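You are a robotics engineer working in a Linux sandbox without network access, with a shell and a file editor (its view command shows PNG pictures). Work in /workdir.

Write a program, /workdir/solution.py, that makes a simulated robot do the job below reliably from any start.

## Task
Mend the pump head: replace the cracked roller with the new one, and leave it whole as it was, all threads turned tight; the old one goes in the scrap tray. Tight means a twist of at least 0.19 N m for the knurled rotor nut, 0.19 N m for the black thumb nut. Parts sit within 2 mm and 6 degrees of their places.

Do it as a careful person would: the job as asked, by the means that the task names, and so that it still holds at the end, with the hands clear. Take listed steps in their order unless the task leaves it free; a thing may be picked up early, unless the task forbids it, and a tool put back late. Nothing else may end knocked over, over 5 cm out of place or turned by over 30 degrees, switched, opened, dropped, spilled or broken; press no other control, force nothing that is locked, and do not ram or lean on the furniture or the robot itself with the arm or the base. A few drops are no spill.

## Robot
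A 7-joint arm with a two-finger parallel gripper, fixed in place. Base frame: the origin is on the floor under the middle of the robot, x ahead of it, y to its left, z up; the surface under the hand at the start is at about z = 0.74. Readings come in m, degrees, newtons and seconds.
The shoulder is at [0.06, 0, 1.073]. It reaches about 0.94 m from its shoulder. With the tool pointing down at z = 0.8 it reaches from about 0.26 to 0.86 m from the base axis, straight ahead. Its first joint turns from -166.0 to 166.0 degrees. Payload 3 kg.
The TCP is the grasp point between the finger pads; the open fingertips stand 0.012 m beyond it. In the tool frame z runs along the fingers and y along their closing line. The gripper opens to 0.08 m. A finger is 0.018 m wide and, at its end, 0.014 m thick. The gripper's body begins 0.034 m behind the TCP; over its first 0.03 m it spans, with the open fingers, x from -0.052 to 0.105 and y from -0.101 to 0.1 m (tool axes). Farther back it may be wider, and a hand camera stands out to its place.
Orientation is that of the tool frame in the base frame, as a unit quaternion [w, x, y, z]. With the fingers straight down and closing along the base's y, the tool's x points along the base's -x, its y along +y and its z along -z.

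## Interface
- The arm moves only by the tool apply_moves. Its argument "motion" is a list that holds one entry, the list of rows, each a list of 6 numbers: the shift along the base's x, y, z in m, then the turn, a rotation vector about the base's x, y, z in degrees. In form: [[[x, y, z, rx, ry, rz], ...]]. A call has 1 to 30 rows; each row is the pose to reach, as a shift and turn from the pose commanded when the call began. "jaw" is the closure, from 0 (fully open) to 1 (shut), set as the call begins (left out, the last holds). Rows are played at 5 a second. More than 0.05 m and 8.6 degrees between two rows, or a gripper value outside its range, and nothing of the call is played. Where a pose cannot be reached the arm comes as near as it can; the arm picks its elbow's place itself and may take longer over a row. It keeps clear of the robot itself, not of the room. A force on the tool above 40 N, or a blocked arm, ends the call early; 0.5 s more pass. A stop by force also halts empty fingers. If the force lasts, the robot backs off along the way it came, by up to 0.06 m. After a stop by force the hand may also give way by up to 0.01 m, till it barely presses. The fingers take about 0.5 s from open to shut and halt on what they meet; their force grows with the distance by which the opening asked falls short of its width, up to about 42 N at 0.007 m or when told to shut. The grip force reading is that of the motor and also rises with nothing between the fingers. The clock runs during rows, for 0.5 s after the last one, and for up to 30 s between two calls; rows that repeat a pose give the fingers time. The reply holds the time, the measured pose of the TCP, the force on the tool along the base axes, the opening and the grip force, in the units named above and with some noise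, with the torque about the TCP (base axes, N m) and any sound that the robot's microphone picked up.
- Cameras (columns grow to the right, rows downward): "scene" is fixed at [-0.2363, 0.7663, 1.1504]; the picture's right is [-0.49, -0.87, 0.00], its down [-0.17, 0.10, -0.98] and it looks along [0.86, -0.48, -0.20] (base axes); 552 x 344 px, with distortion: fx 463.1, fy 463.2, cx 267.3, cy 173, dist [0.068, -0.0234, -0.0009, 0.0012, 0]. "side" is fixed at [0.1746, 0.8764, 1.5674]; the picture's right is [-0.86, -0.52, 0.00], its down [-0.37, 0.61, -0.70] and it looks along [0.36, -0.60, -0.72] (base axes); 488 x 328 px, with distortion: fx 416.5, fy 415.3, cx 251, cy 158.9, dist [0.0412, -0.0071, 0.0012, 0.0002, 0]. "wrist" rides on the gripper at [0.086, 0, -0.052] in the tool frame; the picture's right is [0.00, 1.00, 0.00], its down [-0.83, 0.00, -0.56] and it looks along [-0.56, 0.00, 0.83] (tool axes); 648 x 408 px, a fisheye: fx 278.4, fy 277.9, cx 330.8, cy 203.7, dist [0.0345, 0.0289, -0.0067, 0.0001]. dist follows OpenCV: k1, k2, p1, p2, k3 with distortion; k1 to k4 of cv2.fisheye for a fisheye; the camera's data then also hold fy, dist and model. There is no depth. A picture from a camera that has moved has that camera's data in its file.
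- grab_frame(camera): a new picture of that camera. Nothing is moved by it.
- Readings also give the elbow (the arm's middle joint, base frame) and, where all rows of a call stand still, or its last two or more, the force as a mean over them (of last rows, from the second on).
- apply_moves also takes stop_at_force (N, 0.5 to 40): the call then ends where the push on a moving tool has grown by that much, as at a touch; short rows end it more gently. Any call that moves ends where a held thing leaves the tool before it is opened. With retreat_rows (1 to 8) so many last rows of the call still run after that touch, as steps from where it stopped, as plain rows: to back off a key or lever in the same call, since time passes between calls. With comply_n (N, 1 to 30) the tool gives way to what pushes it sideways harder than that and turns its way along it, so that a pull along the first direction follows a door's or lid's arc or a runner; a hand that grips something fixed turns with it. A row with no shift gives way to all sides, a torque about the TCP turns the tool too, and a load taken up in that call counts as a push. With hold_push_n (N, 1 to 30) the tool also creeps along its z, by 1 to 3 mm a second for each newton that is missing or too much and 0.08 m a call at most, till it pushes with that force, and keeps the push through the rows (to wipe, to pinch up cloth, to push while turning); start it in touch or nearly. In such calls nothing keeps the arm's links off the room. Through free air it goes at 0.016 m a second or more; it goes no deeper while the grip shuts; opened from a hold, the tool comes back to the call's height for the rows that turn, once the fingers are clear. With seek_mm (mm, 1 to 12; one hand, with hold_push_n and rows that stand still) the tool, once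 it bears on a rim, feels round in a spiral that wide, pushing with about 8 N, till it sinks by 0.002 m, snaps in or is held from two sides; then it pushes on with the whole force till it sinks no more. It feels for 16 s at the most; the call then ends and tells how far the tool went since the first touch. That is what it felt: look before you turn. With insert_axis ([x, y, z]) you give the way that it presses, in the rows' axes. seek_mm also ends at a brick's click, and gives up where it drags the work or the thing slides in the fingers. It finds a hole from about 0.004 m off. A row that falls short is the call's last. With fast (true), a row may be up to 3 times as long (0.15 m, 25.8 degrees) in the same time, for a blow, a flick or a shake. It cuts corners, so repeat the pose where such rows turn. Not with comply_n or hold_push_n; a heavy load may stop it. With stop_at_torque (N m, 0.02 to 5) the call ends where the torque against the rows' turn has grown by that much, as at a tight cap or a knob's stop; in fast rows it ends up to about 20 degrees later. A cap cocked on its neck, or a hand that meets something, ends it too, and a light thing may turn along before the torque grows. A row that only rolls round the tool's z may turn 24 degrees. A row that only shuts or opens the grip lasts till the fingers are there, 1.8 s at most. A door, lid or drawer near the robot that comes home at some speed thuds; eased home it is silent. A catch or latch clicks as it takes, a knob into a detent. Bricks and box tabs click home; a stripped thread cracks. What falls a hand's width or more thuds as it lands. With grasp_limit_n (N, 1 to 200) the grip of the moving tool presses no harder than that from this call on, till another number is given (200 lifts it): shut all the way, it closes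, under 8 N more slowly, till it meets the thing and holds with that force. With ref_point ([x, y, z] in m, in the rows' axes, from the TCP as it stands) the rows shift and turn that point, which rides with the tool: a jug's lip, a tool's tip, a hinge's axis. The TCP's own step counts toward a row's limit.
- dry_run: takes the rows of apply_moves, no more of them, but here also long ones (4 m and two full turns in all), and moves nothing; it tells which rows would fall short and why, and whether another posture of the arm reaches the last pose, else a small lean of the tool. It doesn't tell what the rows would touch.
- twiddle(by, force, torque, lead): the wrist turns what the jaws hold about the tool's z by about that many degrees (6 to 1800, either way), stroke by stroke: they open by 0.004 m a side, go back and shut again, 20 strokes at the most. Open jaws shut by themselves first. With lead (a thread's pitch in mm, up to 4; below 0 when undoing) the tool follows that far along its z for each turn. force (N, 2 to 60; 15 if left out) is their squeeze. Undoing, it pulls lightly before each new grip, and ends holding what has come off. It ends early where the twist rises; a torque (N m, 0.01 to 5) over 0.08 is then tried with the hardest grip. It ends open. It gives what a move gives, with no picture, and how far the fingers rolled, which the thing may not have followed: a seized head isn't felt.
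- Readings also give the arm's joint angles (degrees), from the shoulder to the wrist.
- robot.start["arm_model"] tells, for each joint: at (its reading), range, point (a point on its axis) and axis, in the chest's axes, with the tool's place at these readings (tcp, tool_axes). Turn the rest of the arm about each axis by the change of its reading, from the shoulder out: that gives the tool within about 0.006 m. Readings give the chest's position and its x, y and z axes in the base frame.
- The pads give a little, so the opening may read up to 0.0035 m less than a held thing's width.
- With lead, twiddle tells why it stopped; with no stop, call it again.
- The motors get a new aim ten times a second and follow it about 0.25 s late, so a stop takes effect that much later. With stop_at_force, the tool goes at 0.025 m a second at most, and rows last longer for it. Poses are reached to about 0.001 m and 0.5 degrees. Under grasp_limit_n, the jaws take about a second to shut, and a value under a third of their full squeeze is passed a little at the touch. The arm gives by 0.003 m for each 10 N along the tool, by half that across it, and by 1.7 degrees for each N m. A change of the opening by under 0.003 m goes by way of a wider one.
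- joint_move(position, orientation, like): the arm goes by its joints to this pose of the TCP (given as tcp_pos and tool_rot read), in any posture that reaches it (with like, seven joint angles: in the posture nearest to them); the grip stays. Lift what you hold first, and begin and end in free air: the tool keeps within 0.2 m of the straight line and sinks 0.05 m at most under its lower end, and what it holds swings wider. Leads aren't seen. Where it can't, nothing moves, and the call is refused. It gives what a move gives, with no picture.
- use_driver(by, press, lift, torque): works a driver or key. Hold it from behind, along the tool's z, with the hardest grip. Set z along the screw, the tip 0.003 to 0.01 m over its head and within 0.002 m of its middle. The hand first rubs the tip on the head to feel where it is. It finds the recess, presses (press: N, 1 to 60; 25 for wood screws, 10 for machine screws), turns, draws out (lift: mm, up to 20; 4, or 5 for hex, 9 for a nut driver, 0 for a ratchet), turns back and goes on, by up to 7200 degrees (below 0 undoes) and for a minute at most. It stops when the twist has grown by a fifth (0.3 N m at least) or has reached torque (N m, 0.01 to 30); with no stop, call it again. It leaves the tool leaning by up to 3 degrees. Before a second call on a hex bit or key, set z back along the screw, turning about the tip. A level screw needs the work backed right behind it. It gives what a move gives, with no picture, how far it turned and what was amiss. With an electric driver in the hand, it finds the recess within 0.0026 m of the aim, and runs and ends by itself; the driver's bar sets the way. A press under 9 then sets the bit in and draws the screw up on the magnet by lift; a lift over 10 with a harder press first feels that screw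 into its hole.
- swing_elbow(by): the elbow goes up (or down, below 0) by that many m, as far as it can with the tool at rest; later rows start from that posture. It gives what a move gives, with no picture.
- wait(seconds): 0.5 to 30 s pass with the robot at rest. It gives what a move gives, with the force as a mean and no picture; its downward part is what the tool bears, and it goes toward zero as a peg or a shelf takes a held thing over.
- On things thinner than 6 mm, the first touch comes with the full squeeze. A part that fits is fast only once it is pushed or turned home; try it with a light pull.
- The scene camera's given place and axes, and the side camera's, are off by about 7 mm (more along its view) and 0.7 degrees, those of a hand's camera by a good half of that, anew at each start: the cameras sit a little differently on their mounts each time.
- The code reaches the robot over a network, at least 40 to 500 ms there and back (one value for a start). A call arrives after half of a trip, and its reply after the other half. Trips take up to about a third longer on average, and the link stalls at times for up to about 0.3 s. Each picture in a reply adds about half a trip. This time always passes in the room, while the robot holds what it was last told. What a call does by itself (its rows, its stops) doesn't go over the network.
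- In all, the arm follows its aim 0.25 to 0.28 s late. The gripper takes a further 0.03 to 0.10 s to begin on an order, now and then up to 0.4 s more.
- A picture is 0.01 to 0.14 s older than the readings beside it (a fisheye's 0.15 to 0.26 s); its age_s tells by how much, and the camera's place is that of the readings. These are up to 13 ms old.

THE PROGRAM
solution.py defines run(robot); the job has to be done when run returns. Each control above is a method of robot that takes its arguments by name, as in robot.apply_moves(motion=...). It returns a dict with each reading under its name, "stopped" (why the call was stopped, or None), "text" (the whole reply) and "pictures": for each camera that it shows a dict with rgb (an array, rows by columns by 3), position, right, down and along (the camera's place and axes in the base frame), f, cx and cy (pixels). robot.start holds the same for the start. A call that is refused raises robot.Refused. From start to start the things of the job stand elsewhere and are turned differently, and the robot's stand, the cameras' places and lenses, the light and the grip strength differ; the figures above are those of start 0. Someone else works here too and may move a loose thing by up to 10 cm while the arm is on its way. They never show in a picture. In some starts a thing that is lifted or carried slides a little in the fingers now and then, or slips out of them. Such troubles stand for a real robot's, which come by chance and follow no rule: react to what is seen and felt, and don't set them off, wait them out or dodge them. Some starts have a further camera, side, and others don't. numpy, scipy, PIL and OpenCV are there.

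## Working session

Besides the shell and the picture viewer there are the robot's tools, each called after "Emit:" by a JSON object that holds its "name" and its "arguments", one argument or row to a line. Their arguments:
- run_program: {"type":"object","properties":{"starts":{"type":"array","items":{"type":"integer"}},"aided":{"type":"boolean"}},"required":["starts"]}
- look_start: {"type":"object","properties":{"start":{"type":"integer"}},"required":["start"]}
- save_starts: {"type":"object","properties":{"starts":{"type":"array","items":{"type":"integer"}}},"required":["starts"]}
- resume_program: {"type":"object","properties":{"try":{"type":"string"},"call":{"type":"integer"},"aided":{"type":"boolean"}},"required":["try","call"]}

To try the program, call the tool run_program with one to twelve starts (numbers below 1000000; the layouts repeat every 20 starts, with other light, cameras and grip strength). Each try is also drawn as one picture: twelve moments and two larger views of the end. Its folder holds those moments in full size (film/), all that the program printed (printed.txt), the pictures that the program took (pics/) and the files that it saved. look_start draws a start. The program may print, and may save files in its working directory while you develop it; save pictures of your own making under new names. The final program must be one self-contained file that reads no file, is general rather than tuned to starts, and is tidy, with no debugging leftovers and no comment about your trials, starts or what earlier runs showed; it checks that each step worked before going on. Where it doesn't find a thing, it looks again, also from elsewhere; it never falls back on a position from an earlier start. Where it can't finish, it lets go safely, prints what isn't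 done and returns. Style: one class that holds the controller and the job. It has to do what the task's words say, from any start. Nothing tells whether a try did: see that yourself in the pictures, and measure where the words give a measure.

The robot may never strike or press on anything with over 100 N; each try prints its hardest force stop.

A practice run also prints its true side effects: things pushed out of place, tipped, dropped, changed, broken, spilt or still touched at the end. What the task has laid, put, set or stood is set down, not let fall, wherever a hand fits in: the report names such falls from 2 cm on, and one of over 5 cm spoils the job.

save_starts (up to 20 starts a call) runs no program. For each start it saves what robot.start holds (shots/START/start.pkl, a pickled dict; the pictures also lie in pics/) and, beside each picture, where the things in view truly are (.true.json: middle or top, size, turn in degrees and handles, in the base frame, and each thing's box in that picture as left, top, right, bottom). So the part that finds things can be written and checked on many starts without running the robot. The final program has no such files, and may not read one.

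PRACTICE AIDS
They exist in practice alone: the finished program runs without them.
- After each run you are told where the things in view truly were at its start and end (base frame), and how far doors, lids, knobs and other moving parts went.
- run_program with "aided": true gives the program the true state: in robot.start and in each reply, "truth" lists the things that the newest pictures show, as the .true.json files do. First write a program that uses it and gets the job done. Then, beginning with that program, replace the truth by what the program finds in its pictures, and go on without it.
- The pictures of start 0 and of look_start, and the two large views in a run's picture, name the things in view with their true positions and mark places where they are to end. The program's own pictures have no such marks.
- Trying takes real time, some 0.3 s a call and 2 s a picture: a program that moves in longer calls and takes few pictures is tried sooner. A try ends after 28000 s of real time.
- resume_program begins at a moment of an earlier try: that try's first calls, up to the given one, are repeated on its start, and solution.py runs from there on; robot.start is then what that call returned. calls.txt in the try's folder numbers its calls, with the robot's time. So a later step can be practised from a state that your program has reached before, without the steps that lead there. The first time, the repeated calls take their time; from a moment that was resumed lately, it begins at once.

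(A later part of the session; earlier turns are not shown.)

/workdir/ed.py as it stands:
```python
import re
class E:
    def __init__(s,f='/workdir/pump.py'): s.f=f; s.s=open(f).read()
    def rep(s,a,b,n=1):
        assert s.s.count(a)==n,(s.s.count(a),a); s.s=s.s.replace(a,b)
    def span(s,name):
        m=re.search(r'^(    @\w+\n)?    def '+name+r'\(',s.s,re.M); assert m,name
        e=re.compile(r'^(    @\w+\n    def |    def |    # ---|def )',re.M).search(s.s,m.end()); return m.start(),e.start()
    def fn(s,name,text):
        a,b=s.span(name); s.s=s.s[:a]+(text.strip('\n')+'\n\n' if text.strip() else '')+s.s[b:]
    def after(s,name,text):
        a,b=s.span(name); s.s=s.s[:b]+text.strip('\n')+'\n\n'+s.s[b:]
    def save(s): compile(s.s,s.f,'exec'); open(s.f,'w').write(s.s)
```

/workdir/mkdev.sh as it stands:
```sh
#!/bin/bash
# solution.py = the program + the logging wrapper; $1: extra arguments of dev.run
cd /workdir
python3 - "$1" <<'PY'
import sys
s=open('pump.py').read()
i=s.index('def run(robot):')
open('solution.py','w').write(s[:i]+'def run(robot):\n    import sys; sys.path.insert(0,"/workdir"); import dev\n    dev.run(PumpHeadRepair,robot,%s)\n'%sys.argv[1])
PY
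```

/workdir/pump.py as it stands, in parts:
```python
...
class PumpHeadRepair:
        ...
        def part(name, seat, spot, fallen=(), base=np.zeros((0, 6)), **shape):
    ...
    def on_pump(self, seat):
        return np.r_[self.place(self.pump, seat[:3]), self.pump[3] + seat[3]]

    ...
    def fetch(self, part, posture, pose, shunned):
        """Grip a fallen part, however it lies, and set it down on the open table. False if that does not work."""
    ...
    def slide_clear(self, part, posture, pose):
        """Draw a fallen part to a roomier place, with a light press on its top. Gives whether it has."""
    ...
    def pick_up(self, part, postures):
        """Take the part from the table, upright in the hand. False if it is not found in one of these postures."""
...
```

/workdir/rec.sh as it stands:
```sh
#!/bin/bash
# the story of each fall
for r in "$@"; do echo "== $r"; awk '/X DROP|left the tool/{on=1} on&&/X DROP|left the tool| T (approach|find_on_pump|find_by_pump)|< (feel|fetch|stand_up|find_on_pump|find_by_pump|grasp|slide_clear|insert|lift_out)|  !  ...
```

Emit:
{"name": "resume_program", "arguments": {
  "try": "046_start187",
  "call": 412,
  "aided": true
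}}

```text
start 187: the program ran to its end; ended at 890 s after 43 calls; force stops 1, the hardest at 40 N; side effects: none; picture: runs/049_start187/film.png
truly, at the start (base frame, m): roller middle [0.563, 0.464, 0.831], turned -45.0 degrees; roller middle [0.519, 0.452, 0.831], turned -45.0 degrees; roller middle [0.274, 0.603, 0.753], turned 174.0 degrees; rotor plate middle [0.548, 0.449, 0.853], turned -45.0 degrees; pump cover middle [0.544, 0.445, 0.899], turned -45.0 degrees; nylon spacer middle [0.496, 0.494, 0.897], turned -45.0 degrees; nylon spacer middle [0.593, 0.397, 0.897], turned -45.0 degrees; knurled rotor nut middle [0.544, 0.445, 0.868], turned -45.0 degrees; black thumb nut middle [0.496, 0.494, 0.907], turned -45.0 degrees; black thumb nut middle [0.593, 0.397, 0.907], turned -45.0 degrees; cracked roller middle [0.551, 0.42, 0.831], turned -45.0 degrees; scrap top [0.716, 0.289, 0.744], turned -74.0 degrees; spares dish middle [0.389, 0.573, 0.746], turned -39.0 degrees
truly, at the end (base frame, m): roller middle [0.562, 0.463, 0.831], turned -45.0 degrees; roller middle [0.519, 0.452, 0.831], turned -46.0 degrees; roller middle [0.274, 0.603, 0.753], turned 174.0 degrees; rotor plate middle [0.591, 0.117, 0.748], turned -120.0 degrees; pump cover middle [0.262, 0.423, 0.751], turned -45.0 degrees; nylon spacer middle [0.445, 0.199, 0.744], turned -45.0 degrees; nylon spacer middle [0.495, 0.148, 0.744], turned -45.0 degrees; knurled rotor nut middle [0.439, 0.304, 0.746], turned 3.0 degrees; black thumb nut middle [0.347, 0.299, 0.746], turned 46.0 degrees; black thumb nut middle [0.396, 0.249, 0.746], turned 53.0 degrees; cracked roller middle [0.551, 0.42, 0.831], turned -47.0 degrees; scrap top [0.716, 0.289, 0.744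], turned -74.0 degrees; scrap tray middle [0.716, 0.289, 0.751], turned -74.0 degrees; roller pump middle [0.544, 0.445, 0.826], turned -45.0 degrees
case 046_start187 412 788.7
RECOVERED rotor plate
```

```bash
cd /workdir; ls -t runs | head -4
```

```text
049_start187
048_start186
047_start191
046_start192
```

```bash
cd /workdir && ./rec.sh runs/047_start191 >/dev/null; for r in 047_start191 048_start186; do grep -E "< (fetch|slide_clear|grasp|stand_up)|T (find|approach)" runs/$r/log.txt | sed -E 's/ +/ /g' | cut -c1-130; echo; done; grep -v "picture\|wait\|recognise" runs/049_start187/log.txt | sed -n '12,60p' | cut -c1-200
```

```text
 9 571.0 T find_on_pump rotor nut rotor nut [-15.1 -52. 79.1] err [0.2 0.4 0.2] tilt 0
 17 598.6 < fetch rotor nut rotor nut = False cpu 1.1
 27 609.6 T find_on_pump rotor nut rotor nut [-15.1 -51.9 78.9] err [0.2 0.5 0. ] tilt 0
 33 637.5 < slide_clear rotor nut rotor nut = True cpu 1.0
 43 648.5 T find_on_pump rotor nut rotor nut [ -6.8 -57.5 78.9] err [-0.5 0.9 -0. ] tilt 0
 50 675.8 < fetch rotor nut rotor nut = False cpu 1.1
 60 687.1 T find_on_pump rotor nut rotor nut [ -6.8 -57.5 78.9] err [-0.5 0.9 -0. ] tilt 0
 68 714.5 < fetch rotor nut rotor nut = False cpu 1.1
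 78 725.7 T find_on_pump rotor nut rotor nut [ -6.8 -57.7 79.2] err [-0.5 0.7 0.3] tilt 0
 82 751.0 < slide_clear rotor nut rotor nut = True cpu 0.9
 92 762.1 T find_on_pump rotor nut rotor nut [ -2. -65.1 79.2] err [0.3 0.3 0.3] tilt 0
 106 810.5 < fetch rotor nut rotor nut = True cpu 1.1
 115 827.0 T approach rotor nut rotor nut [ 259.1 -195.6 0. ] err [ 0.4 -0.2 -0.9] tilt 0
 118 833.7 < grasp rotor nut = True cpu 0.0

 23 438.4 T approach spacer spacer [147.9 -79.7 4.1] err [-0.2 0.3 -0.3] tilt 0
 24 441.8 < grasp spacer = False cpu 0.0
 36 463.0 T approach spacer spacer [147.8 -76.7 -2.7] err [ 1.9 2.4 -7.1] tilt 0
 37 466.3 < grasp spacer = False cpu 0.0
 43 488.1 < slide_clear spacer spacer = True cpu 1.0
 55 509.4 T approach spacer spacer [163.7 -73. 7.9] err [-1.3 -0.2 3.5] tilt 0
 60 517.3 < grasp spacer = False cpu 0.0
 72 538.0 T approach spacer spacer [163.6 -72.5 3.9] err [ 0. 0.3 -0.5] tilt 0
 75 544.2 < grasp spacer = True cpu 0.0
 89 571.8 T approach spacer spacer [ 175.3 -246.6 0. ] err [ 0.2 -0.1 -0.4] tilt 0
 92 578.4 < grasp spacer = True cpu 0.0

  10  806.0    . apply 5  [ 11.   -0.7 215.2] j7=-1 F=[-0.3  0.3  0. ] Mz=-0.01 w=11.9   
  12  807.4    > free_spot rotor plate
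  13  811.0     . apply 9  [ 129.6 -225.2  215.3] j7=-20 F=[-1.   0.3  0.3] Mz=0.03 w=11.9   
  15  812.4    < free_spot rotor plate = [587.  119.9 739.9 315.1] cpu 0.1
  16  815.1    . apply 7 {'jaw': 0.7} [ 20.9 -82.6 214.1] j7=-18 F=[-0.1 -0.2 -0.5] Mz=0.0 w=23.8   
  17  821.2    . apply 26 {'stop_at_force': 3} [ 20.1 -82.5 116.7] j7=-16 F=[-0.6 -0.3  0.8] Mz=-0.02 w=23.8   
  18  825.4    . apply 17 {'stop_at_force': 3} [ 20.4 -83.1  86.6] j7=-16 F=[0.1 0.6 0.6] Mz=0.0 w=23.8   
  19  826.9    . apply 2 {'jaw': 1.0} [ 20.4 -83.   86.6] j7=-16 F=[-0.1  0.1  0.1] Mz=-0.01 w=14.3   
  19  826.9    > lift_out rotor plate
  20  832.1     . apply 22 {'stop_at_force': 7} [ 19.9 -81.9 166.6] j7=-17 F=[-0.4 -0.1 -0.8] Mz=-0.02 w=14.3   
  20  832.1    < lift_out rotor plate = True cpu 0.0
  20  832.1    < stance rotor plate = (885.10, 0) cpu 0.0
  20  832.1    > park 885.10
  20  832.1     > carry [586.9 119.9 789.9] rot
  21  836.1      . apply 15  [ 260.2 -200.1   96.5] j7=23 F=[-0.3 -0.1  0.3] Mz=0.01 w=14.3   
  21  836.1     < carry = None cpu 0.0
  21  836.1     > put_down [586.9 119.9 789.9]
  22  839.1      . apply 11 {'stop_at_force': 4} [ 259.6 -199.6   59.5] j7=21 F=[ 0.2  0.  -1. ] Mz=-0.01 w=14.3   
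  23  846.4      . apply 30 {'stop_at_force': 3} [ 259.9 -199.2   15.6] j7=20 F=[0.4 0.1 0.5] Mz=0.01 w=14.3 r 30: TOUCH  
  24  847.8      . apply 2 {'jaw': 0.55} [ 259.6 -199.4   15.5] j7=20 F=[-0.1  0.1 -0.1] Mz=0.01 w=36.6   
  24  847.8     < put_down = True cpu 0.0
  24  847.8    < park = None cpu 0.0
  24  847.8   < fetch rotor plate = True cpu 0.4
  24  847.8   > pick_up rotor plate 2 postures
  24  847.8    > approach rotor plate 2 postures ()
  25  850.4     . apply 9  [ 259.4 -199.6  214.8] j7=26 F=[ 0.3 -0.5 -0.2] Mz=0.0 w=36.6   
  26  853.0     . apply 9  [ 259.7 -199.5  214.5] j7=-33 F=[-0.2  0.1 -0.1] Mz=-0.02 w=36.6   
  28  854.4     < candidates rotor plate = ([620.  113.9 739.9 395.1]) cpu 0.0
  28  854.4     < stance rotor plate = (540.10, 0) cpu 0.0
  28  854.4     < stance rotor plate = (539.56, 0) cpu 0.0
  29  857.2     . apply 7 {'jaw': 0.55} [ 287.3 -179.6  215.1] j7=10 F=[ 0.2  0.2 -0.5] Mz=0.0 w=36.6   
  30  864.0     . apply 30 {'stop_at_force': 4} [ 286.6 -179.6   83.3] j7=6 F=[ 0.4 -0.4 -0.9] Mz=0.06 w=36.6   
  31  865.8     . apply 4 {'stop_at_force': 4} [ 287.5 -180.4   74.7] j7=6 F=[-0.4  0.   0.9] Mz=-0.03 w=36.6   
  33  867.2    < approach rotor plate = (rotor plate, 539.42, 0) cpu 0.4
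  33  867.2    T approach rotor plate rotor plate [ 287.6 -180.5    0. ] err [-0.7  5.2 -0.1] tilt 0
  33  867.2    > grasp rotor plate [620.3 114.2 759.9] rot
  34  871.2     . apply 12 {'stop_at_force': 4} [ 287.2 -180.7   32.4] j7=4 F=[-0.3 -0.1  0.7] Mz=0.0 w=36.6   
  35  873.2     . apply 6 {'stop_at_force': 4} [ 287.  -179.8   19.2] j7=4 F=[ 0.2  0.2 -0.3] Mz=0.0 w=36.6   
  36  874.7     . apply 2 {'jaw': 1.0} [ 287.  -180.    19.2] j7=4 F=[ 0.1 -0.2  0.1] Mz=0.0 w=24.5   
  36  874.7    < grasp rotor plate = True cpu 0.0
  36  874.7   < pick_up rotor plate = True cpu 0.4
  36  874.7  < retrieve rotor plate = None cpu 3.4
  36  874.7  > park
  36  874.7   > carry [586.8 119.8 759.1] rot
  37  876.6    . apply 5  [ 287.3 -180.3   66.3] j7=6 F=[-1.   0.  -0.8] Mz=-0.02 w=24.5   
  38  878.8    . apply 7  [ 258.9 -200.8   65.7] j7=-32 F=[ 0.  -1.  -0.6] Mz=-0.01 w=24.5   
  38  878.8   < carry = None cpu 0.0
  38  878.8   > put_down [586.8 119.8 759.1]
  39  881.8    . apply 11 {'stop_at_force': 4} [ 259.8 -200.2   27.6] j7=-32 F=[ 0.6  0.5 -1.1] Mz=0.0 w=24.5   
```

```bash
cd /workdir && tail -1 runs/046_start186/solution.py; awk '$1<=412' runs/046_start187/log.txt | grep -iE "above|exceed|40 N|blocked" | cut -c1-220; python3 - <<'P'
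from ed import E
e=E()
e.fn('retrieve','''
    def dislodge(self, part, find, shunned):
        """Bring a fallen part to the open table, or make room round it, for as long as find shows it."""
        last = part.pose
        for attempt in range(8):
            found = find(part)
            if found is None:
                return
            if np.hypot(*(found[1] - last)[:2]) > 4:
                shunned.clear()
            last = found[1]
            if not (attempt % 2 and self.slide_clear(part, *found)) and self.fetch(part, *found, shunned):
                return

    def retrieve(self, part):
        """Pick up a part that has fallen, on the pump or on the table."""
        if part.pose is None:
            part.pose = self.on_pump(part.seat)
        for find in (self.find_on_pump, self.find_by_pump, self.find_on_pump):
            if part is not self.cover:
                self.dislodge(part, find)
            if self.pick_up(part, part.postures):
                return
        raise RuntimeError(f"the {part.name} is lost or lies where the fingers cannot get at it")
''')
e.rep('''    def dislodge(self, part, find, shunned):''','''    def dislodge(self, part, find):''')
e.rep('''        last = part.pose
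        for attempt in range(8):''','''        last, shunned = part.pose, []
        for attempt in range(9):''')
e.save()
P
cp pump.py old/pump_v13.py; awk 'length>120' pump.py; python3 -m pyflakes pump.py 2>&1 | head
```

```text
    dev.run(PumpHeadRepair,robot,chance={'new roller':1,'cracked roller':0.7,'rotor nut':0.4,'rotor plate':0.4,'spacer':0.08,'thumb nut':0.08},seed=5,near=True)
 201  390.5     . apply 13 {'stop_at_force': 3} [ 103.7 -243.7   14.3] j7=-32 F=[ 0.4 -0.9 -0.2] Mz=0.0 w=14.6 r 9: the force on the tool passed its limit at 40 N (the readings are from after the stop); the commanded pos
python3.13: No module named pyflakes
```

```bash
cd /workdir && ./mkdev.sh "chance={'new roller':0.9,'cracked roller':0.6,'rotor nut':0.5,'rotor plate':0.4,'spacer':0.12,'thumb nut':0.12},seed=5,near=True"
```

```text
(no output)
```

Emit:
{"name": "run_program", "arguments": {
  "starts": [193,194,195,196,197,198,199,180,181,182],
  "aided": true
}}

```text
start 193: the program ran to its end; ended at 3364 s after 1541 calls; force stops 0; side effects: none; picture: runs/050_start193/film.png
truly, at the start (base frame, m): roller middle [0.634, 0.322, 0.831], turned -45.0 degrees; roller middle [0.59, 0.311, 0.831], turned -45.0 degrees; roller middle [0.41, 0.313, 0.753], turned 2.0 degrees; rotor plate middle [0.619, 0.308, 0.853], turned -45.0 degrees; pump cover middle [0.615, 0.304, 0.899], turned -45.0 degrees; nylon spacer middle [0.566, 0.353, 0.897], turned -45.0 degrees; nylon spacer middle [0.664, 0.255, 0.897], turned -45.0 degrees; knurled rotor nut middle [0.615, 0.304, 0.868], turned -45.0 degrees; black thumb nut middle [0.566, 0.353, 0.907], turned -45.0 degrees; black thumb nut middle [0.664, 0.255, 0.907], turned -45.0 degrees; cracked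 roller middle [0.622, 0.279, 0.831], turned -45.0 degrees; scrap top [0.663, 0.071, 0.744], turned -20.0 degrees; roller pump middle [0.615, 0.304, 0.826], turned -45.0 degrees; spares dish middle [0.46, 0.431, 0.746], turned -39.0 degrees
truly, at the end (base frame, m): roller middle [0.634, 0.321, 0.831], turned -45.0 degrees; roller middle [0.59, 0.31, 0.831], turned -45.0 degrees; roller middle [0.622, 0.277, 0.831], turned -134.0 degrees; rotor plate middle [0.619, 0.306, 0.853], turned -45.0 degrees; pump cover middle [0.324, 0.276, 0.751], turned -43.0 degrees; nylon spacer middle [0.517, 0.056, 0.744], turned -47.0 degrees; nylon spacer middle [0.565, 0.007, 0.744], turned -19.0 degrees; knurled rotor nut middle [0.647, 0.244, 0.822], turned -1.0 degrees; black thumb nut middle [0.653, -0.034, 0.746], turned -164.0 degrees; black thumb nut middle [0.469, 0.108, 0.746], turned 58.0 degrees; cracked roller middle [0.609, -0.062, 0.753], turned -132.0 degrees; scrap top [0.664, 0.071, 0.744], turned -20.0 degrees; scrap tray middle [0.664, 0.071, 0.751], turned -20.0 degrees; roller pump middle [0.615, 0.303, 0.826], turned -45.0 degrees
the thumb nut slipped out of the fingers
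the rotor nut slipped out of the fingers
the rotor nut slipped out of the fingers
the rotor nut slipped out of the fingers
the new roller slipped out of the fingers
the rotor nut slipped out of the fingers
Stopped: the rotor nut could not be picked up. Not done: fit the rotor nut; fit the cover; fit the spacer; fit the spacer; fit the thumb nut; fit the thumb nut.

start 194: the program ran to its end; ended at 1782 s after 1023 calls; force stops 0; side effects: none; picture: runs/050_start194/film.png
truly, at the start (base frame, m): roller middle [0.563, 0.393, 0.831], turned -45.0 degrees; roller middle [0.519, 0.381, 0.831], turned -45.0 degrees; roller middle [0.611, 0.499, 0.753], turned 179.0 degrees; rotor plate middle [0.548, 0.378, 0.853], turned -45.0 degrees; pump cover middle [0.544, 0.375, 0.899], turned -45.0 degrees; nylon spacer middle [0.496, 0.424, 0.897], turned -45.0 degrees; nylon spacer middle [0.593, 0.326, 0.897], turned -45.0 degrees; knurled rotor nut middle [0.544, 0.375, 0.868], turned -45.0 degrees; black thumb nut middle [0.496, 0.424, 0.907], turned -45.0 degrees; black thumb nut middle [0.593, 0.326, 0.907], turned -45.0 degrees; cracked roller middle [0.551, 0.35, 0.831], turned -45.0 degrees; scrap top [0.698, 0.187, 0.744], turned -64.0 degrees
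truly, at the end (base frame, m): roller middle [0.563, 0.392, 0.831], turned -46.0 degrees; roller middle [0.519, 0.381, 0.831], turned -46.0 degrees; roller middle [0.561, 0.369, 0.831], turned -64.0 degrees; rotor plate middle [0.456, 0.227, 0.748], turned -91.0 degrees; pump cover middle [0.261, 0.354, 0.751], turned -46.0 degrees; nylon spacer middle [0.447, 0.127, 0.744], turned -47.0 degrees; nylon spacer middle [0.489, 0.076, 0.744], turned 165.0 degrees; knurled rotor nut middle [0.39, 0.285, 0.746], turned 20.0 degrees; black thumb nut middle [0.347, 0.227, 0.746], turned 130.0 degrees; black thumb nut middle [0.398, 0.178, 0.746], turned 40.0 degrees; cracked roller middle [0.698, 0.189, 0.757], turned -136.0 degrees; scrap top [0.698, 0.187, 0.744], turned -64.0 degrees; roller pump middle [0.544, 0.374, 0.826], turned -46.0 degrees; spares dish middle [0.389, 0.502, 0.746], turned -39.0 degrees
the spacer slipped out of the fingers
the new roller slipped out of the fingers
Stopped: the new roller is lost or lies where the fingers cannot get at it. Not done: fit the new roller; fit the rotor plate; fit the rotor nut; fit the cover; fit the spacer; fit the spacer; fit the thumb nut; fit the thumb nut.

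start 195: the program ran to its end; ended at 2621 s after 1266 calls; force stops 0; side effects: none; picture: runs/050_start195/film.png
truly, at the start (base frame, m): roller middle [0.669, 0.429, 0.831], turned -45.0 degrees; roller middle [0.625, 0.417, 0.831], turned -45.0 degrees; roller middle [0.434, 0.44, 0.753], turned 13.0 degrees; rotor plate middle [0.654, 0.414, 0.853], turned -45.0 degrees; pump cover middle [0.651, 0.41, 0.899], turned -45.0 degrees; nylon spacer middle [0.602, 0.459, 0.897], turned -45.0 degrees; nylon spacer middle [0.699, 0.361, 0.897], turned -45.0 degrees; knurled rotor nut middle [0.651, 0.41, 0.868], turned -45.0 degrees; black thumb nut middle [0.602, 0.459, 0.907], turned -45.0 degrees; black thumb nut middle [0.699, 0.361, 0.907], turned -45.0 degrees; cracked roller middle [0.657, 0.385, 0.831], turned -45.0 degrees; scrap top [0.766, 0.26, 0.744], turned -72.0 degrees; spares dish middle [0.495, 0.537, 0.746], turned -39.0 degrees
truly, at the end (base frame, m): roller middle [0.668, 0.426, 0.831], turned -46.0 degrees; roller middle [0.625, 0.415, 0.831], turned -46.0 degrees; roller middle [0.656, 0.383, 0.831], turned 102.0 degrees; rotor plate middle [0.654, 0.412, 0.853], turned -46.0 degrees; pump cover middle [0.65, 0.408, 0.899], turned -46.0 degrees; nylon spacer middle [0.602, 0.457, 0.897], turned -20.0 degrees; nylon spacer middle [0.698, 0.359, 0.897], turned -37.0 degrees; knurled rotor nut middle [0.65, 0.408, 0.868], turned -8.0 degrees; black thumb nut middle [0.602, 0.458, 0.907], turned -178.0 degrees; black thumb nut middle [0.698, 0.359, 0.907], turned 30.0 degrees; cracked roller middle [0.767, 0.258, 0.757], turned -75.0 degrees; scrap top [0.766, 0.26, 0.744], turned -72.0 degrees; roller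 pump middle [0.65, 0.408, 0.826], turned -46.0 degrees; pump leaflet middle [0.744, 0.604, 0.873], turned -48.0 degrees; spares dish middle [0.495, 0.537, 0.746], turned -39.0 degrees; scrap tray middle [0.766, 0.26, 0.751], turned -72.0 degrees
the thumb nut slipped out of the fingers
the spacer slipped out of the fingers
the cracked roller slipped out of the fingers
the rotor nut slipped out of the fingers
the thumb nut slipped out of the fingers
The pump head is mended.

start 196: the program ran to its end; ended at 1747 s after 1004 calls; force stops 0; side effects: none; picture: runs/050_start196/film.png
truly, at the start (base frame, m): roller middle [0.634, 0.393, 0.831], turned -45.0 degrees; roller middle [0.59, 0.381, 0.831], turned -45.0 degrees; roller middle [0.397, 0.336, 0.757], turned 126.0 degrees; rotor plate middle [0.619, 0.378, 0.853], turned -45.0 degrees; pump cover middle [0.615, 0.375, 0.899], turned -45.0 degrees; nylon spacer middle [0.566, 0.424, 0.897], turned -45.0 degrees; nylon spacer middle [0.664, 0.326, 0.897], turned -45.0 degrees; knurled rotor nut middle [0.615, 0.375, 0.868], turned -45.0 degrees; black thumb nut middle [0.566, 0.424, 0.907], turned -45.0 degrees; black thumb nut middle [0.664, 0.326, 0.907], turned -45.0 degrees; cracked roller middle [0.622, 0.35, 0.831], turned -45.0 degrees; scrap top [0.69, 0.151, 0.744], turned -54.0 degrees; spares dish middle [0.424, 0.344, 0.746], turned -72.0 degrees; roller pump middle [0.615, 0.375, 0.826], turned -45.0 degrees; scrap tray middle [0.69, 0.151, 0.751], turned -54.0 degrees
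truly, at the end (base frame, m): roller middle [0.634, 0.391, 0.831], turned -45.0 degrees; roller middle [0.59, 0.38, 0.831], turned -46.0 degrees; roller middle [0.622, 0.348, 0.831], turned 33.0 degrees; rotor plate middle [0.619, 0.377, 0.853], turned -46.0 degrees; pump cover middle [0.616, 0.373, 0.899], turned -45.0 degrees; nylon spacer middle [0.567, 0.422, 0.897], turned -50.0 degrees; nylon spacer middle [0.664, 0.323, 0.897], turned -31.0 degrees; knurled rotor nut middle [0.615, 0.373, 0.868], turned 53.0 degrees; black thumb nut middle [0.567, 0.422, 0.907], turned -84.0 degrees; black thumb nut middle [0.664, 0.324, 0.907], turned -178.0 degrees; cracked roller middle [0.69, 0.152, 0.757], turned -57.0 degrees; scrap top [0.69, 0.151, 0.744], turned -54.0 degrees; roller pump middle [0.615, 0.373, 0.826], turned -45.0 degrees; spares dish middle [0.424, 0.344, 0.746], turned -72.0 degrees; pump leaflet middle [0.822, 0.552, 0.873], turned -58.0 degrees; scrap tray middle [0.69, 0.151, 0.751], turned -54.0 degrees
the cracked roller slipped out of the fingers
the new roller slipped out of the fingers
the new roller slipped out of the fingers
the rotor nut slipped out of the fingers
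The pump head is mended.

start 197: the program ran to its end; ended at 1607 s after 750 calls; force stops 0; side effects: none; picture: runs/050_start197/film.png
truly, at the start (base frame, m): roller middle [0.626, -0.17, 0.831], turned -90.0 degrees; roller middle [0.587, -0.147, 0.831], turned -90.0 degrees; roller middle [0.583, 0.072, 0.757], turned -120.0 degrees; rotor plate middle [0.605, -0.17, 0.853], turned -90.0 degrees; pump cover middle [0.6, -0.17, 0.899], turned -90.0 degrees; nylon spacer middle [0.6, -0.101, 0.897], turned -90.0 degrees; nylon spacer middle [0.6, -0.239, 0.897], turned -90.0 degrees; knurled rotor nut middle [0.6, -0.17, 0.868], turned -90.0 degrees; black thumb nut middle [0.6, -0.101, 0.907], turned -90.0 degrees; black thumb nut middle [0.6, -0.239, 0.907], turned -90.0 degrees; cracked roller middle [0.587, -0.192, 0.831], turned -90.0 degrees; scrap top [0.543, -0.452, 0.744], turned -74.0 degrees; roller pump middle [0.6, -0.17, 0.826], turned -90.0 degrees
truly, at the end (base frame, m): roller middle [0.625, -0.17, 0.831], turned -89.0 degrees; roller middle [0.586, -0.148, 0.831], turned -89.0 degrees; roller middle [0.583, 0.072, 0.757], turned -120.0 degrees; rotor plate middle [0.604, -0.17, 0.853], turned -90.0 degrees; pump cover middle [0.383, 0.013, 0.751], turned -89.0 degrees; nylon spacer middle [0.356, -0.273, 0.744], turned -90.0 degrees; nylon spacer middle [0.355, -0.348, 0.744], turned -89.0 degrees; knurled rotor nut middle [0.535, -0.169, 0.818], turned 102.0 degrees; black thumb nut middle [0.357, -0.134, 0.746], turned 135.0 degrees; black thumb nut middle [0.354, -0.204, 0.746], turned 118.0 degrees; cracked roller middle [0.587, -0.192, 0.831], turned -89.0 degrees; scrap top [0.543, -0.452,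 0.744], turned -74.0 degrees; spares dish middle [0.558, 0.055, 0.746], turned -102.0 degrees; roller pump middle [0.599, -0.17, 0.826], turned -90.0 degrees
the rotor nut slipped out of the fingers
Stopped: the rotor nut is lost or lies where the fingers cannot get at it. Not done: take off the rotor nut; find the rotor's angle; take off the rotor plate; find the cracked roller; put the cracked roller in the scrap tray; fit the new roller; fit the rotor plate; fit the rotor nut; fit the cover; fit the spacer; fit the spacer; fit the thumb nut; fit the thumb nut.

start 198: the program ran to its end; ended at 641 s after 349 calls; force stops 0; side effects: rp nut is still touched; picture: runs/050_start198/film.png
truly, at the start (base frame, m): roller middle [0.17, 0.626, 0.831], turned 0.0 degrees; roller middle [0.148, 0.587, 0.831], turned 0.0 degrees; roller middle [0.15, 0.493, 0.753], turned 6.0 degrees; rotor plate middle [0.17, 0.605, 0.853], turned 0.0 degrees; pump cover middle [0.17, 0.6, 0.899], turned 0.0 degrees; nylon spacer middle [0.101, 0.6, 0.897], turned 0.0 degrees; nylon spacer middle [0.239, 0.6, 0.897], turned 0.0 degrees; knurled rotor nut middle [0.17, 0.6, 0.868], turned 0.0 degrees; black thumb nut middle [0.101, 0.6, 0.907], turned 0.0 degrees; black thumb nut middle [0.239, 0.6, 0.907], turned 0.0 degrees; cracked roller middle [0.193, 0.587, 0.831], turned 0.0 degrees; scrap top [0.434, 0.623, 0.744], turned -29.0 degrees; roller pump middle [0.17, 0.6, 0.826], turned 0.0 degrees
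truly, at the end (base frame, m): roller middle [0.17, 0.627, 0.831], turned 0.0 degrees; roller middle [0.147, 0.588, 0.831], turned 0.0 degrees; roller middle [0.15, 0.493, 0.753], turned 6.0 degrees; rotor plate middle [0.17, 0.605, 0.853], turned 0.0 degrees; pump cover middle [0.17, 0.6, 0.899], turned 0.0 degrees; nylon spacer middle [0.101, 0.601, 0.897], turned 0.0 degrees; nylon spacer middle [0.239, 0.6, 0.897], turned 0.0 degrees; knurled rotor nut middle [0.17, 0.6, 0.868], turned 0.0 degrees; black thumb nut middle [0.101, 0.181, 0.746], turned 174.0 degrees; black thumb nut middle [0.239, 0.6, 0.907], turned 0.0 degrees; cracked roller middle [0.192, 0.588, 0.831], turned 0.0 degrees; scrap top [0.434, 0.623, 0.744], turned -29.0 degrees; brass thumb nut middle [-0.278, 0.753, 0.757], turned -177.0 degrees; brass thumb nut middle [-0.331, 0.751, 0.757], turned -180.0 degrees; hose barb middle [-0.225, 0.751, 0.759], turned -180.0 degrees; spring washer middle [-0.279, 0.699, 0.755], turned -180.0 degrees
the thumb nut slipped out of the fingers
Stopped: the thumb nut could not be picked up. Not done: take off the thumb nut; take off the thumb nut; take off the spacer; take off the spacer; take off the cover; take off the rotor nut; find the rotor's angle; take off the rotor plate; find the cracked roller; put the cracked roller in the scrap tray; fit the new roller; fit the rotor plate; fit the rotor nut; fit the cover; fit the spacer; fit the spacer; fit the thumb nut; fit the thumb nut.

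start 199: the program ran to its end; ended at 2353 s after 1206 calls; force stops 0; side effects: none; picture: runs/050_start199/film.png
truly, at the start (base frame, m): roller middle [0.726, -0.02, 0.831], turned -90.0 degrees; roller middle [0.687, 0.003, 0.831], turned -90.0 degrees; roller middle [0.861, 0.167, 0.753], turned 71.0 degrees; rotor plate middle [0.705, -0.02, 0.853], turned -90.0 degrees; pump cover middle [0.7, -0.02, 0.899], turned -90.0 degrees; nylon spacer middle [0.7, 0.049, 0.897], turned -90.0 degrees; nylon spacer middle [0.7, -0.089, 0.897], turned -90.0 degrees; knurled rotor nut middle [0.7, -0.02, 0.868], turned -90.0 degrees; black thumb nut middle [0.7, 0.049, 0.907], turned -90.0 degrees; black thumb nut middle [0.7, -0.089, 0.907], turned -90.0 degrees; cracked roller middle [0.687, -0.042, 0.831], turned -90.0 degrees; scrap top [0.622, -0.193, 0.744], turned 6.0 degrees; spares dish middle [0.68, 0.18, 0.746], turned -84.0 degrees
truly, at the end (base frame, m): roller middle [0.725, -0.019, 0.831], turned -89.0 degrees; roller middle [0.686, 0.003, 0.831], turned -89.0 degrees; roller middle [0.686, -0.042, 0.831], turned -33.0 degrees; rotor plate middle [0.704, -0.019, 0.853], turned -90.0 degrees; pump cover middle [0.699, -0.019, 0.899], turned -89.0 degrees; nylon spacer middle [0.698, 0.049, 0.897], turned -86.0 degrees; nylon spacer middle [0.699, -0.088, 0.897], turned -12.0 degrees; knurled rotor nut middle [0.699, -0.019, 0.868], turned -162.0 degrees; black thumb nut middle [0.698, 0.05, 0.907], turned 149.0 degrees; black thumb nut middle [0.7, -0.088, 0.907], turned 151.0 degrees; cracked roller middle [0.623, -0.192, 0.757], turned -119.0 degrees; scrap top [0.622, -0.193, 0.744], turned 6.0 degrees; roller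 pump middle [0.699, -0.019, 0.826], turned -89.0 degrees; spares dish middle [0.68, 0.18, 0.746], turned -84.0 degrees; pump leaflet middle [0.971, -0.1, 0.873], turned -103.0 degrees; scrap tray middle [0.622, -0.193, 0.751], turned 6.0 degrees
the rotor nut slipped out of the fingers
the new roller slipped out of the fingers
the new roller slipped out of the fingers
the spacer slipped out of the fingers
The pump head is mended.

start 180: the program ran to its end; ended at 545 s after 310 calls; force stops 0; side effects: none; picture: runs/050_start180/film.png
truly, at the start (base frame, m): roller middle [0.634, 0.464, 0.831], turned -45.0 degrees; roller middle [0.59, 0.452, 0.831], turned -45.0 degrees; roller middle [0.463, 0.345, 0.753], turned 147.0 degrees; rotor plate middle [0.619, 0.449, 0.853], turned -45.0 degrees; pump cover middle [0.615, 0.445, 0.899], turned -45.0 degrees; nylon spacer middle [0.566, 0.494, 0.897], turned -45.0 degrees; nylon spacer middle [0.664, 0.397, 0.897], turned -45.0 degrees; knurled rotor nut middle [0.615, 0.445, 0.868], turned -45.0 degrees; black thumb nut middle [0.566, 0.494, 0.907], turned -45.0 degrees; black thumb nut middle [0.664, 0.397, 0.907], turned -45.0 degrees; cracked roller middle [0.622, 0.42, 0.831], turned -45.0 degrees; scrap top [0.702, 0.193, 0.744], turned -57.0 degrees
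truly, at the end (base frame, m): roller middle [0.634, 0.464, 0.831], turned -46.0 degrees; roller middle [0.591, 0.453, 0.831], turned -46.0 degrees; roller middle [0.463, 0.345, 0.753], turned 147.0 degrees; rotor plate middle [0.619, 0.449, 0.853], turned -46.0 degrees; pump cover middle [0.616, 0.446, 0.899], turned -45.0 degrees; nylon spacer middle [0.567, 0.495, 0.897], turned -45.0 degrees; nylon spacer middle [0.664, 0.397, 0.897], turned -45.0 degrees; knurled rotor nut middle [0.615, 0.446, 0.868], turned -46.0 degrees; black thumb nut middle [0.419, 0.3, 0.746], turned 43.0 degrees; black thumb nut middle [0.397, 0.283, 0.746], turned 165.0 degrees; cracked roller middle [0.622, 0.421, 0.831], turned -46.0 degrees; scrap top [0.702, 0.193, 0.744], turned -57.0 degrees; spares dish middle [0.46, 0.573, 0.746], turned -39.0 degrees; roller pump middle [0.615, 0.446, 0.826], turned -46.0 degrees
the thumb nut slipped out of the fingers
Stopped: the thumb nut is lost or lies where the fingers cannot get at it. Not done: take off the thumb nut; take off the spacer; take off the spacer; take off the cover; take off the rotor nut; find the rotor's angle; take off the rotor plate; find the cracked roller; put the cracked roller in the scrap tray; fit the new roller; fit the rotor plate; fit the rotor nut; fit the cover; fit the spacer; fit the spacer; fit the thumb nut; fit the thumb nut.

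start 181: the program ran to its end; ended at 2974 s after 1470 calls; force stops 0; side effects: none; picture: runs/050_start181/film.png
truly, at the start (base frame, m): roller middle [0.563, 0.393, 0.831], turned -45.0 degrees; roller middle [0.519, 0.381, 0.831], turned -45.0 degrees; roller middle [0.252, 0.548, 0.753], turned -64.0 degrees; rotor plate middle [0.548, 0.378, 0.853], turned -45.0 degrees; pump cover middle [0.544, 0.375, 0.899], turned -45.0 degrees; nylon spacer middle [0.496, 0.424, 0.897], turned -45.0 degrees; knurled rotor nut middle [0.544, 0.375, 0.868], turned -45.0 degrees; black thumb nut middle [0.496, 0.424, 0.907], turned -45.0 degrees; black thumb nut middle [0.593, 0.326, 0.907], turned -45.0 degrees; cracked roller middle [0.551, 0.35, 0.831], turned -45.0 degrees; scrap top [0.662, 0.183, 0.744], turned -43.0 degrees
truly, at the end (base frame, m): roller middle [0.562, 0.393, 0.831], turned -45.0 degrees; roller middle [0.518, 0.382, 0.831], turned -45.0 degrees; roller middle [0.551, 0.35, 0.831], turned -30.0 degrees; rotor plate middle [0.548, 0.378, 0.853], turned -44.0 degrees; pump cover middle [0.544, 0.374, 0.899], turned -45.0 degrees; nylon spacer middle [0.495, 0.424, 0.897], turned -43.0 degrees; nylon spacer middle [0.593, 0.327, 0.897], turned 170.0 degrees; knurled rotor nut middle [0.544, 0.375, 0.868], turned 23.0 degrees; black thumb nut middle [0.495, 0.423, 0.907], turned -63.0 degrees; black thumb nut middle [0.593, 0.326, 0.907], turned -89.0 degrees; cracked roller middle [0.662, 0.183, 0.757], turned 124.0 degrees; scrap top [0.662, 0.183, 0.744], turned -43.0 degrees; roller pump middle [0.544, 0.375, 0.826], turned -44.0 degrees; pump leaflet middle [0.67, 0.598, 0.873], turned -34.0 degrees; spares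 dish middle [0.389, 0.502, 0.746], turned -39.0 degrees; scrap tray middle [0.662, 0.183, 0.751], turned -43.0 degrees
the spacer slipped out of the fingers
the rotor plate slipped out of the fingers
the cracked roller slipped out of the fingers
the new roller slipped out of the fingers
the rotor plate slipped out of the fingers
the rotor nut slipped out of the fingers
the spacer slipped out of the fingers
The pump head is mended.

start 182: the program ran to its end; ended at 2470 s after 1359 calls; force stops 0; side effects: none; picture: runs/050_start182/film.png
truly, at the start (base frame, m): roller middle [0.598, 0.358, 0.831], turned -45.0 degrees; roller middle [0.555, 0.346, 0.831], turned -45.0 degrees; roller middle [0.638, 0.494, 0.753], turned -26.0 degrees; rotor plate middle [0.584, 0.343, 0.853], turned -45.0 degrees; pump cover middle [0.58, 0.339, 0.899], turned -45.0 degrees; nylon spacer middle [0.531, 0.388, 0.897], turned -45.0 degrees; nylon spacer middle [0.629, 0.291, 0.897], turned -45.0 degrees; knurled rotor nut middle [0.58, 0.339, 0.868], turned -45.0 degrees; black thumb nut middle [0.531, 0.388, 0.907], turned -45.0 degrees; black thumb nut middle [0.629, 0.291, 0.907], turned -45.0 degrees; cracked roller middle [0.587, 0.314, 0.831], turned -45.0 degrees; scrap top [0.76, 0.203, 0.744], turned -30.0 degrees; spares dish middle [0.424, 0.467, 0.746], turned -39.0 degrees; roller pump middle [0.58, 0.339, 0.826], turned -45.0 degrees
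truly, at the end (base frame, m): roller middle [0.597, 0.357, 0.831], turned -44.0 degrees; roller middle [0.553, 0.345, 0.831], turned -44.0 degrees; roller middle [0.586, 0.314, 0.831], turned 120.0 degrees; rotor plate middle [0.582, 0.342, 0.853], turned -45.0 degrees; pump cover middle [0.578, 0.338, 0.899], turned -44.0 degrees; nylon spacer middle [0.529, 0.387, 0.897], turned -46.0 degrees; nylon spacer middle [0.628, 0.29, 0.897], turned -44.0 degrees; knurled rotor nut middle [0.578, 0.339, 0.868], turned 170.0 degrees; black thumb nut middle [0.529, 0.387, 0.907], turned -86.0 degrees; black thumb nut middle [0.628, 0.29, 0.907], turned -65.0 degrees; cracked roller middle [0.763, 0.202, 0.757], turned -135.0 degrees; scrap top [0.76, 0.203, 0.744], turned -30.0 degrees; roller pump middle [0.578, 0.339, 0.826], turned -44.0 degrees; spares dish middle [0.424, 0.467, 0.746], turned -39.0 degrees; pump leaflet middle [0.7, 0.643, 0.873], turned -44.0 degrees; scrap tray middle [0.76, 0.203, 0.751], turned -30.0 degrees
the new roller slipped out of the fingers
the new roller slipped out of the fingers
the cover slipped out of the fingers
the cover slipped out of the fingers
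The pump head is mended.
```

```bash
cd /workdir && cp old/pump_v11.py solution.py
```

```text
(no output)
```

```bash
cd /workdir && ./rec.sh runs/050_start180 | head -30; ./rec.sh runs/050_start197 | head -24; ./rec.sh runs/050_start198 | head -24
```

```text
== runs/050_start180
182 X DROP thumb nut [ 62.3 -63.5 180.5]
195 < feel thumb nut = None
204 < find_on_pump thumb nut = None
243 < find_by_pump thumb nut = None
282 < find_on_pump thumb nut = None
309 ! remove RuntimeError('the thumb nut is lost or lies where the fingers cannot get at it')
== runs/050_start197
301 X DROP rotor nut [-12.2 -46.7 149.9]
312 < feel rotor nut = None
321 T find_on_pump rotor nut rotor nut [-12.4 -46.7 79.2] err [-0.2 0.3 0.4] tilt 0
328 < fetch rotor nut rotor nut = False
338 T find_on_pump rotor nut rotor nut [-12. -46.4 79.1] err [-0.4 0.1 0.4] tilt 0
342 < slide_clear rotor nut rotor nut = True
352 T find_on_pump rotor nut rotor nut [ -7.4 -51.8 79. ] err [0.2 0.4 0.2] tilt 0
359 < fetch rotor nut rotor nut = False
369 T find_on_pump rotor nut rotor nut [ -7.3 -51.9 79. ] err [0.1 0.3 0.2] tilt 0
373 < slide_clear rotor nut rotor nut = True
383 T find_on_pump rotor nut rotor nut [ -2.8 -54.8 78.9] err [0.2 0.9 0.1] tilt 0
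390 < fetch rotor nut rotor nut = False
400 T find_on_pump rotor nut rotor nut [ -2.8 -54.8 78.9] err [0.2 0.8 0.1] tilt 0
404 < slide_clear rotor nut rotor nut = True
414 T find_on_pump rotor nut rotor nut [ -1.1 -64.3 78.9] err [-0.2 0.1 0.2] tilt 0
421 < fetch rotor nut rotor nut = False
431 T find_on_pump rotor nut rotor nut [ -1.2 -64.2 79.3] err [-0.2 0.1 0.5] tilt 0
431 < slide_clear rotor nut rotor nut = False
438 < fetch rotor nut rotor nut = False
448 T find_on_pump rotor nut rotor nut [ -1.1 -64.2 79. ] err [-0.2 0. 0.3] tilt 0
455 < fetch rotor nut rotor nut = False
513 < find_by_pump rotor nut = None
561 T find_on_pump rotor nut rotor nut [ -1.2 -64.2 78.5] err [-0.2 0.2 -0.3] tilt 0
== runs/050_start198
111 X DROP thumb nut [-59.6 -65.6 179.3]
123 < feel thumb nut = None
132 < find_on_pump thumb nut = None
167 T approach thumb nut thumb nut [-448.3 157.6 -2. ] err [-517.7 157.4 -163.7] tilt 0
171 < grasp thumb nut = False
183 T approach thumb nut thumb nut [-448.2 154. 4.7] err [-517.6 153.9 -157. ] tilt 0
186 < grasp thumb nut = False
186 < slide_clear thumb nut thumb nut = False
198 T approach thumb nut thumb nut [-448.3 154.8 3.7] err [-517.6 154.7 -158. ] tilt 0
203 < grasp thumb nut = False
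215 T approach thumb nut thumb nut [-448.1 157.1 -1. ] err [-517.5 156.9 -162.7] tilt 0
218 < grasp thumb nut = False
231 T approach thumb nut thumb nut [-448.1 155.8 1.3] err [-517.5 155.6 -160.4] tilt 0
233 < grasp thumb nut = False
233 < slide_clear thumb nut thumb nut = False
249 T approach thumb nut thumb nut [-448.1 156.9 -1. ] err [-517.5 156.7 -162.7] tilt 0
252 < grasp thumb nut = False
265 T approach thumb nut thumb nut [-447.9 155.7 4.2] err [-517.3 155.5 -157.5] tilt 0
268 < grasp thumb nut = False
277 T approach thumb nut thumb nut [-443.3 155.7 0. ] err [-512.7 155.5 -161.7] tilt 0
278 < grasp thumb nut = False
278 < slide_clear thumb nut thumb nut = False
291 T approach thumb nut thumb nut [-447.9 158.6 -1.3] err [-517.3 158.4 -162.9] tilt 0
```

```bash
cd /workdir && ./rec.sh runs/050_start193 | sed -n '1,200p' | awk 'NR>8' | cut -c1-100 | head -90; ./rec.sh runs/050_start194 | head -30
```

```text
388 < feel rotor nut = -2.61
396 < grasp rotor nut = False
405 < feel rotor nut = None
414 T find_on_pump rotor nut inverted [-15. -57.1 79.2] err [-0. 0.2 0.9] tilt 180
422 < fetch rotor nut = False
432 T find_on_pump rotor nut inverted [-14.8 -57.3 80. ] err [-0. -0. 1.7] tilt 180
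437 < slide_clear rotor nut = True
447 T find_on_pump rotor nut inverted [ -4.4 -63.1 79.1] err [ 0.1 -0.6 0.8] tilt 180
461 < fetch rotor nut = True
470 T approach rotor nut inverted [ 255.1 -251.4 0. ] err [ 1.2 0.3 -0.3] tilt 180
482 < grasp rotor nut = False
482 < stand_up rotor nut = None
491 T approach rotor nut lying [ 258.3 -250.7 0. ] err [0.9 2.5 0.7] tilt 90
501 . apply 22 {'stop_at_force': 7} [ 254.2 -253. 69.6] j7=11 F=[-0.8 -0.4 0.2] Mz=-0.03 w=0.0 r 15:
514 < feel rotor nut = None
523 < find_on_pump rotor nut = None
549 T approach rotor nut lying [ 260.3 -246.1 0. ] err [1.6 2.3 0.7] tilt 90
563 < fetch rotor nut = True
563 < stand_up rotor nut = None
615 < find_by_pump rotor nut = None
623 T approach rotor nut lying [ 336.9 -198.4 0. ] err [ 1.3 2. -0.3] tilt 90
633 < stand_up rotor nut = None
642 T approach rotor nut rotor nut [ 338.1 -200.3 0. ] err [ 0.7 -0.2 -0.3] tilt 0
646 . apply 5 [ 337.7 -199.2 64.3] j7=-42 F=[ 0.3 -0.2 0.1] Mz=0.01 w=0.0 r 5: the held thing left t
655 < feel rotor nut = None
664 < find_on_pump rotor nut = None
672 T approach rotor nut inverted [ 378.4 -198.3 0. ] err [ 0.4 0.3 -0.3] tilt 180
690 < stand_up rotor nut = None
699 T approach rotor nut rotor nut [ 380. -199. 0.] err [ 0.9 -0.2 -0.3] tilt 0
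708 < remove rotor nut = None
797 X DROP new roller [ -1. -30. 172.7]
809 < feel new roller = None
818 T find_on_pump new roller new roller [ -0.6 -29.6 91.6] err [0.7 0.2 0.4] tilt 0
830 < fetch new roller new roller = True
839 T approach new roller new roller [ 255.6 -253. 0. ] err [ 0.4 -0.2 -0.3] tilt 0
850 < insert new roller = True
860 < feel new roller = 0.09
860 < install new roller = None
922 X DROP rotor nut [ 45. -25.9 200.3]
935 < feel rotor nut = None
944 T find_on_pump rotor nut rotor nut [ 65.6 -20. 80.5] err [-2.1 -2.4 -0.8] tilt 34
950 < fetch rotor nut rotor nut = False
960 T find_on_pump rotor nut rotor nut [ 65.8 -20.3 80.4] err [-2.2 -2.7 -0.9] tilt 34
964 < slide_clear rotor nut rotor nut = True
974 T find_on_pump rotor nut rotor nut [ 66. -20.6 79.9] err [-1.2 -3.1 -1.4] tilt 36
983 < fetch rotor nut rotor nut = False
993 T find_on_pump rotor nut rotor nut [ 65.9 -21. 80.1] err [-1.6 -3.3 -1.2] tilt 35
997 < slide_clear rotor nut rotor nut = True
1007 T find_on_pump rotor nut None [ 66. -21. 86.] err [-0.6 -3.4 3.7] tilt 38
1013 < fetch rotor nut = False
1023 T find_on_pump rotor nut None [ 64.5 -22.5 86. ] err [-2.7 -3.4 3.7] tilt 38
1027 < slide_clear rotor nut = True
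1037 T find_on_pump rotor nut None [ 66. -21. 86.] err [-0.6 -3.4 3.7] tilt 39
1043 < fetch rotor nut = False
1053 T find_on_pump rotor nut rotor nut [ 65.6 -20.2 78.8] err [-0.3 -2.5 -3.4] tilt 39
1059 < slide_clear rotor nut rotor nut = True
1069 T find_on_pump rotor nut rotor nut [ 65.5 -20.4 79.5] err [-0.4 -2.6 -2.8] tilt 39
1075 < fetch rotor nut rotor nut = False
1128 < find_by_pump rotor nut = None
1173 T approach rotor nut rotor nut [ 214.3 -125.3 0. ] err [ 28.7 -182.3 -66.3] tilt 39
1178 < grasp rotor nut = False
1187 T approach rotor nut lying [ 215. -125.4 -1.7] err [ 29.1 -182.9 -68. ] tilt 39
1198 < fetch rotor nut = False
1198 < stand_up rotor nut = None
1204 < slide_clear rotor nut = False
1222 T approach rotor nut lying [ 153. -132.6 8. ] err [ -19.4 -143.6 -58.3] tilt 39
1237 < fetch rotor nut = True
1237 < stand_up rotor nut = None
1279 T approach rotor nut rotor nut [ 255. -257.1 -2.9] err [ -37. -303.6 -69.2] tilt 39
1283 < grasp rotor nut = False
1307 T approach rotor nut rotor nut [ 255.6 -257.8 -0.6] err [ -37.1 -304.5 -66.9] tilt 39
1312 < grasp rotor nut = False
1312 < slide_clear rotor nut rotor nut = False
1330 T approach rotor nut rotor nut [ 253.3 -256.6 -0.5] err [ -37.8 -302. -66.8] tilt 39
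1334 < grasp rotor nut = False
1358 T approach rotor nut lying [ 227.6 -142.4 3.5] err [ 25.8 -203.8 -62.8] tilt 39
1368 < fetch rotor nut = False
1368 < stand_up rotor nut = None
1377 T approach rotor nut lying [ 184.3 -141.6 0. ] err [ -3.9 -172.3 -66.3] tilt 39
1390 < fetch rotor nut = False
1390 < stand_up rotor nut = None
1420 T approach rotor nut lying [ 186.2 -141.6 3.7] err [ -2.6 -173.6 -62.6] tilt 39
1431 < fetch rotor nut = False
1431 < stand_up rotor nut = None
1461 T approach rotor nut lying [ 186.5 -141. 2.5] err [ -2. -173.4 -63.7] tilt 39
1472 < fetch rotor nut = False
1472 < stand_up rotor nut = None
1487 T approach rotor nut lying [ 183.9 -141.9 0. ] err [ -4.4 -172.2 -66.3] tilt 39
1498 < fetch rotor nut = False
1498 < stand_up rotor nut = None
== runs/050_start194
245 X DROP spacer [ 72.8 -8. 198.3]
257 < feel spacer = None
269 < find_on_pump spacer = None
289 T approach spacer spacer [ 31.5 -166.4 0. ] err [ 1.1 0.2 -0.2] tilt 0
297 < remove spacer = None
511 X DROP new roller [ 11.6 12.2 172.4]
523 < feel new roller = 0.20
530 < grasp new roller = False
576 T find_on_pump new roller new roller [16. 11.5 91.9] err [-0.1 0.3 0.7] tilt 0
584 < fetch new roller new roller = False
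594 T find_on_pump new roller new roller [15.2 11. 92.1] err [-0. -0.5 0.9] tilt 0
598 < slide_clear new roller new roller = True
608 T find_on_pump new roller new roller [15.1 10.3 92. ] err [0.4 0.2 0.8] tilt 0
616 < fetch new roller new roller = False
626 T find_on_pump new roller new roller [15. 10.4 91.8] err [0.4 0.3 0.6] tilt 0
631 < slide_clear new roller new roller = True
641 T find_on_pump new roller new roller [15.2 9.4 91.8] err [0.8 0.4 0.6] tilt 0
647 < fetch new roller new roller = False
657 T find_on_pump new roller new roller [15.3 9.5 91.7] err [0.9 0.4 0.5] tilt 0
664 < slide_clear new roller new roller = True
674 T find_on_pump new roller new roller [15.7 8.7 91.7] err [0.7 0.6 0.5] tilt 0
680 < fetch new roller new roller = False
690 T find_on_pump new roller new roller [15.6 8.7 91.6] err [0.6 0.6 0.4] tilt 0
695 < slide_clear new roller new roller = True
705 T find_on_pump new roller new roller [15.5 8. 91.8] err [0.1 0.3 0.6] tilt 0
713 < fetch new roller new roller = False
774 < find_by_pump new roller = None
834 T find_on_pump new roller new roller [15.6 7.9 91.9] err [0. 0.1 0.7] tilt 0
841 < fetch new roller new roller = False
```

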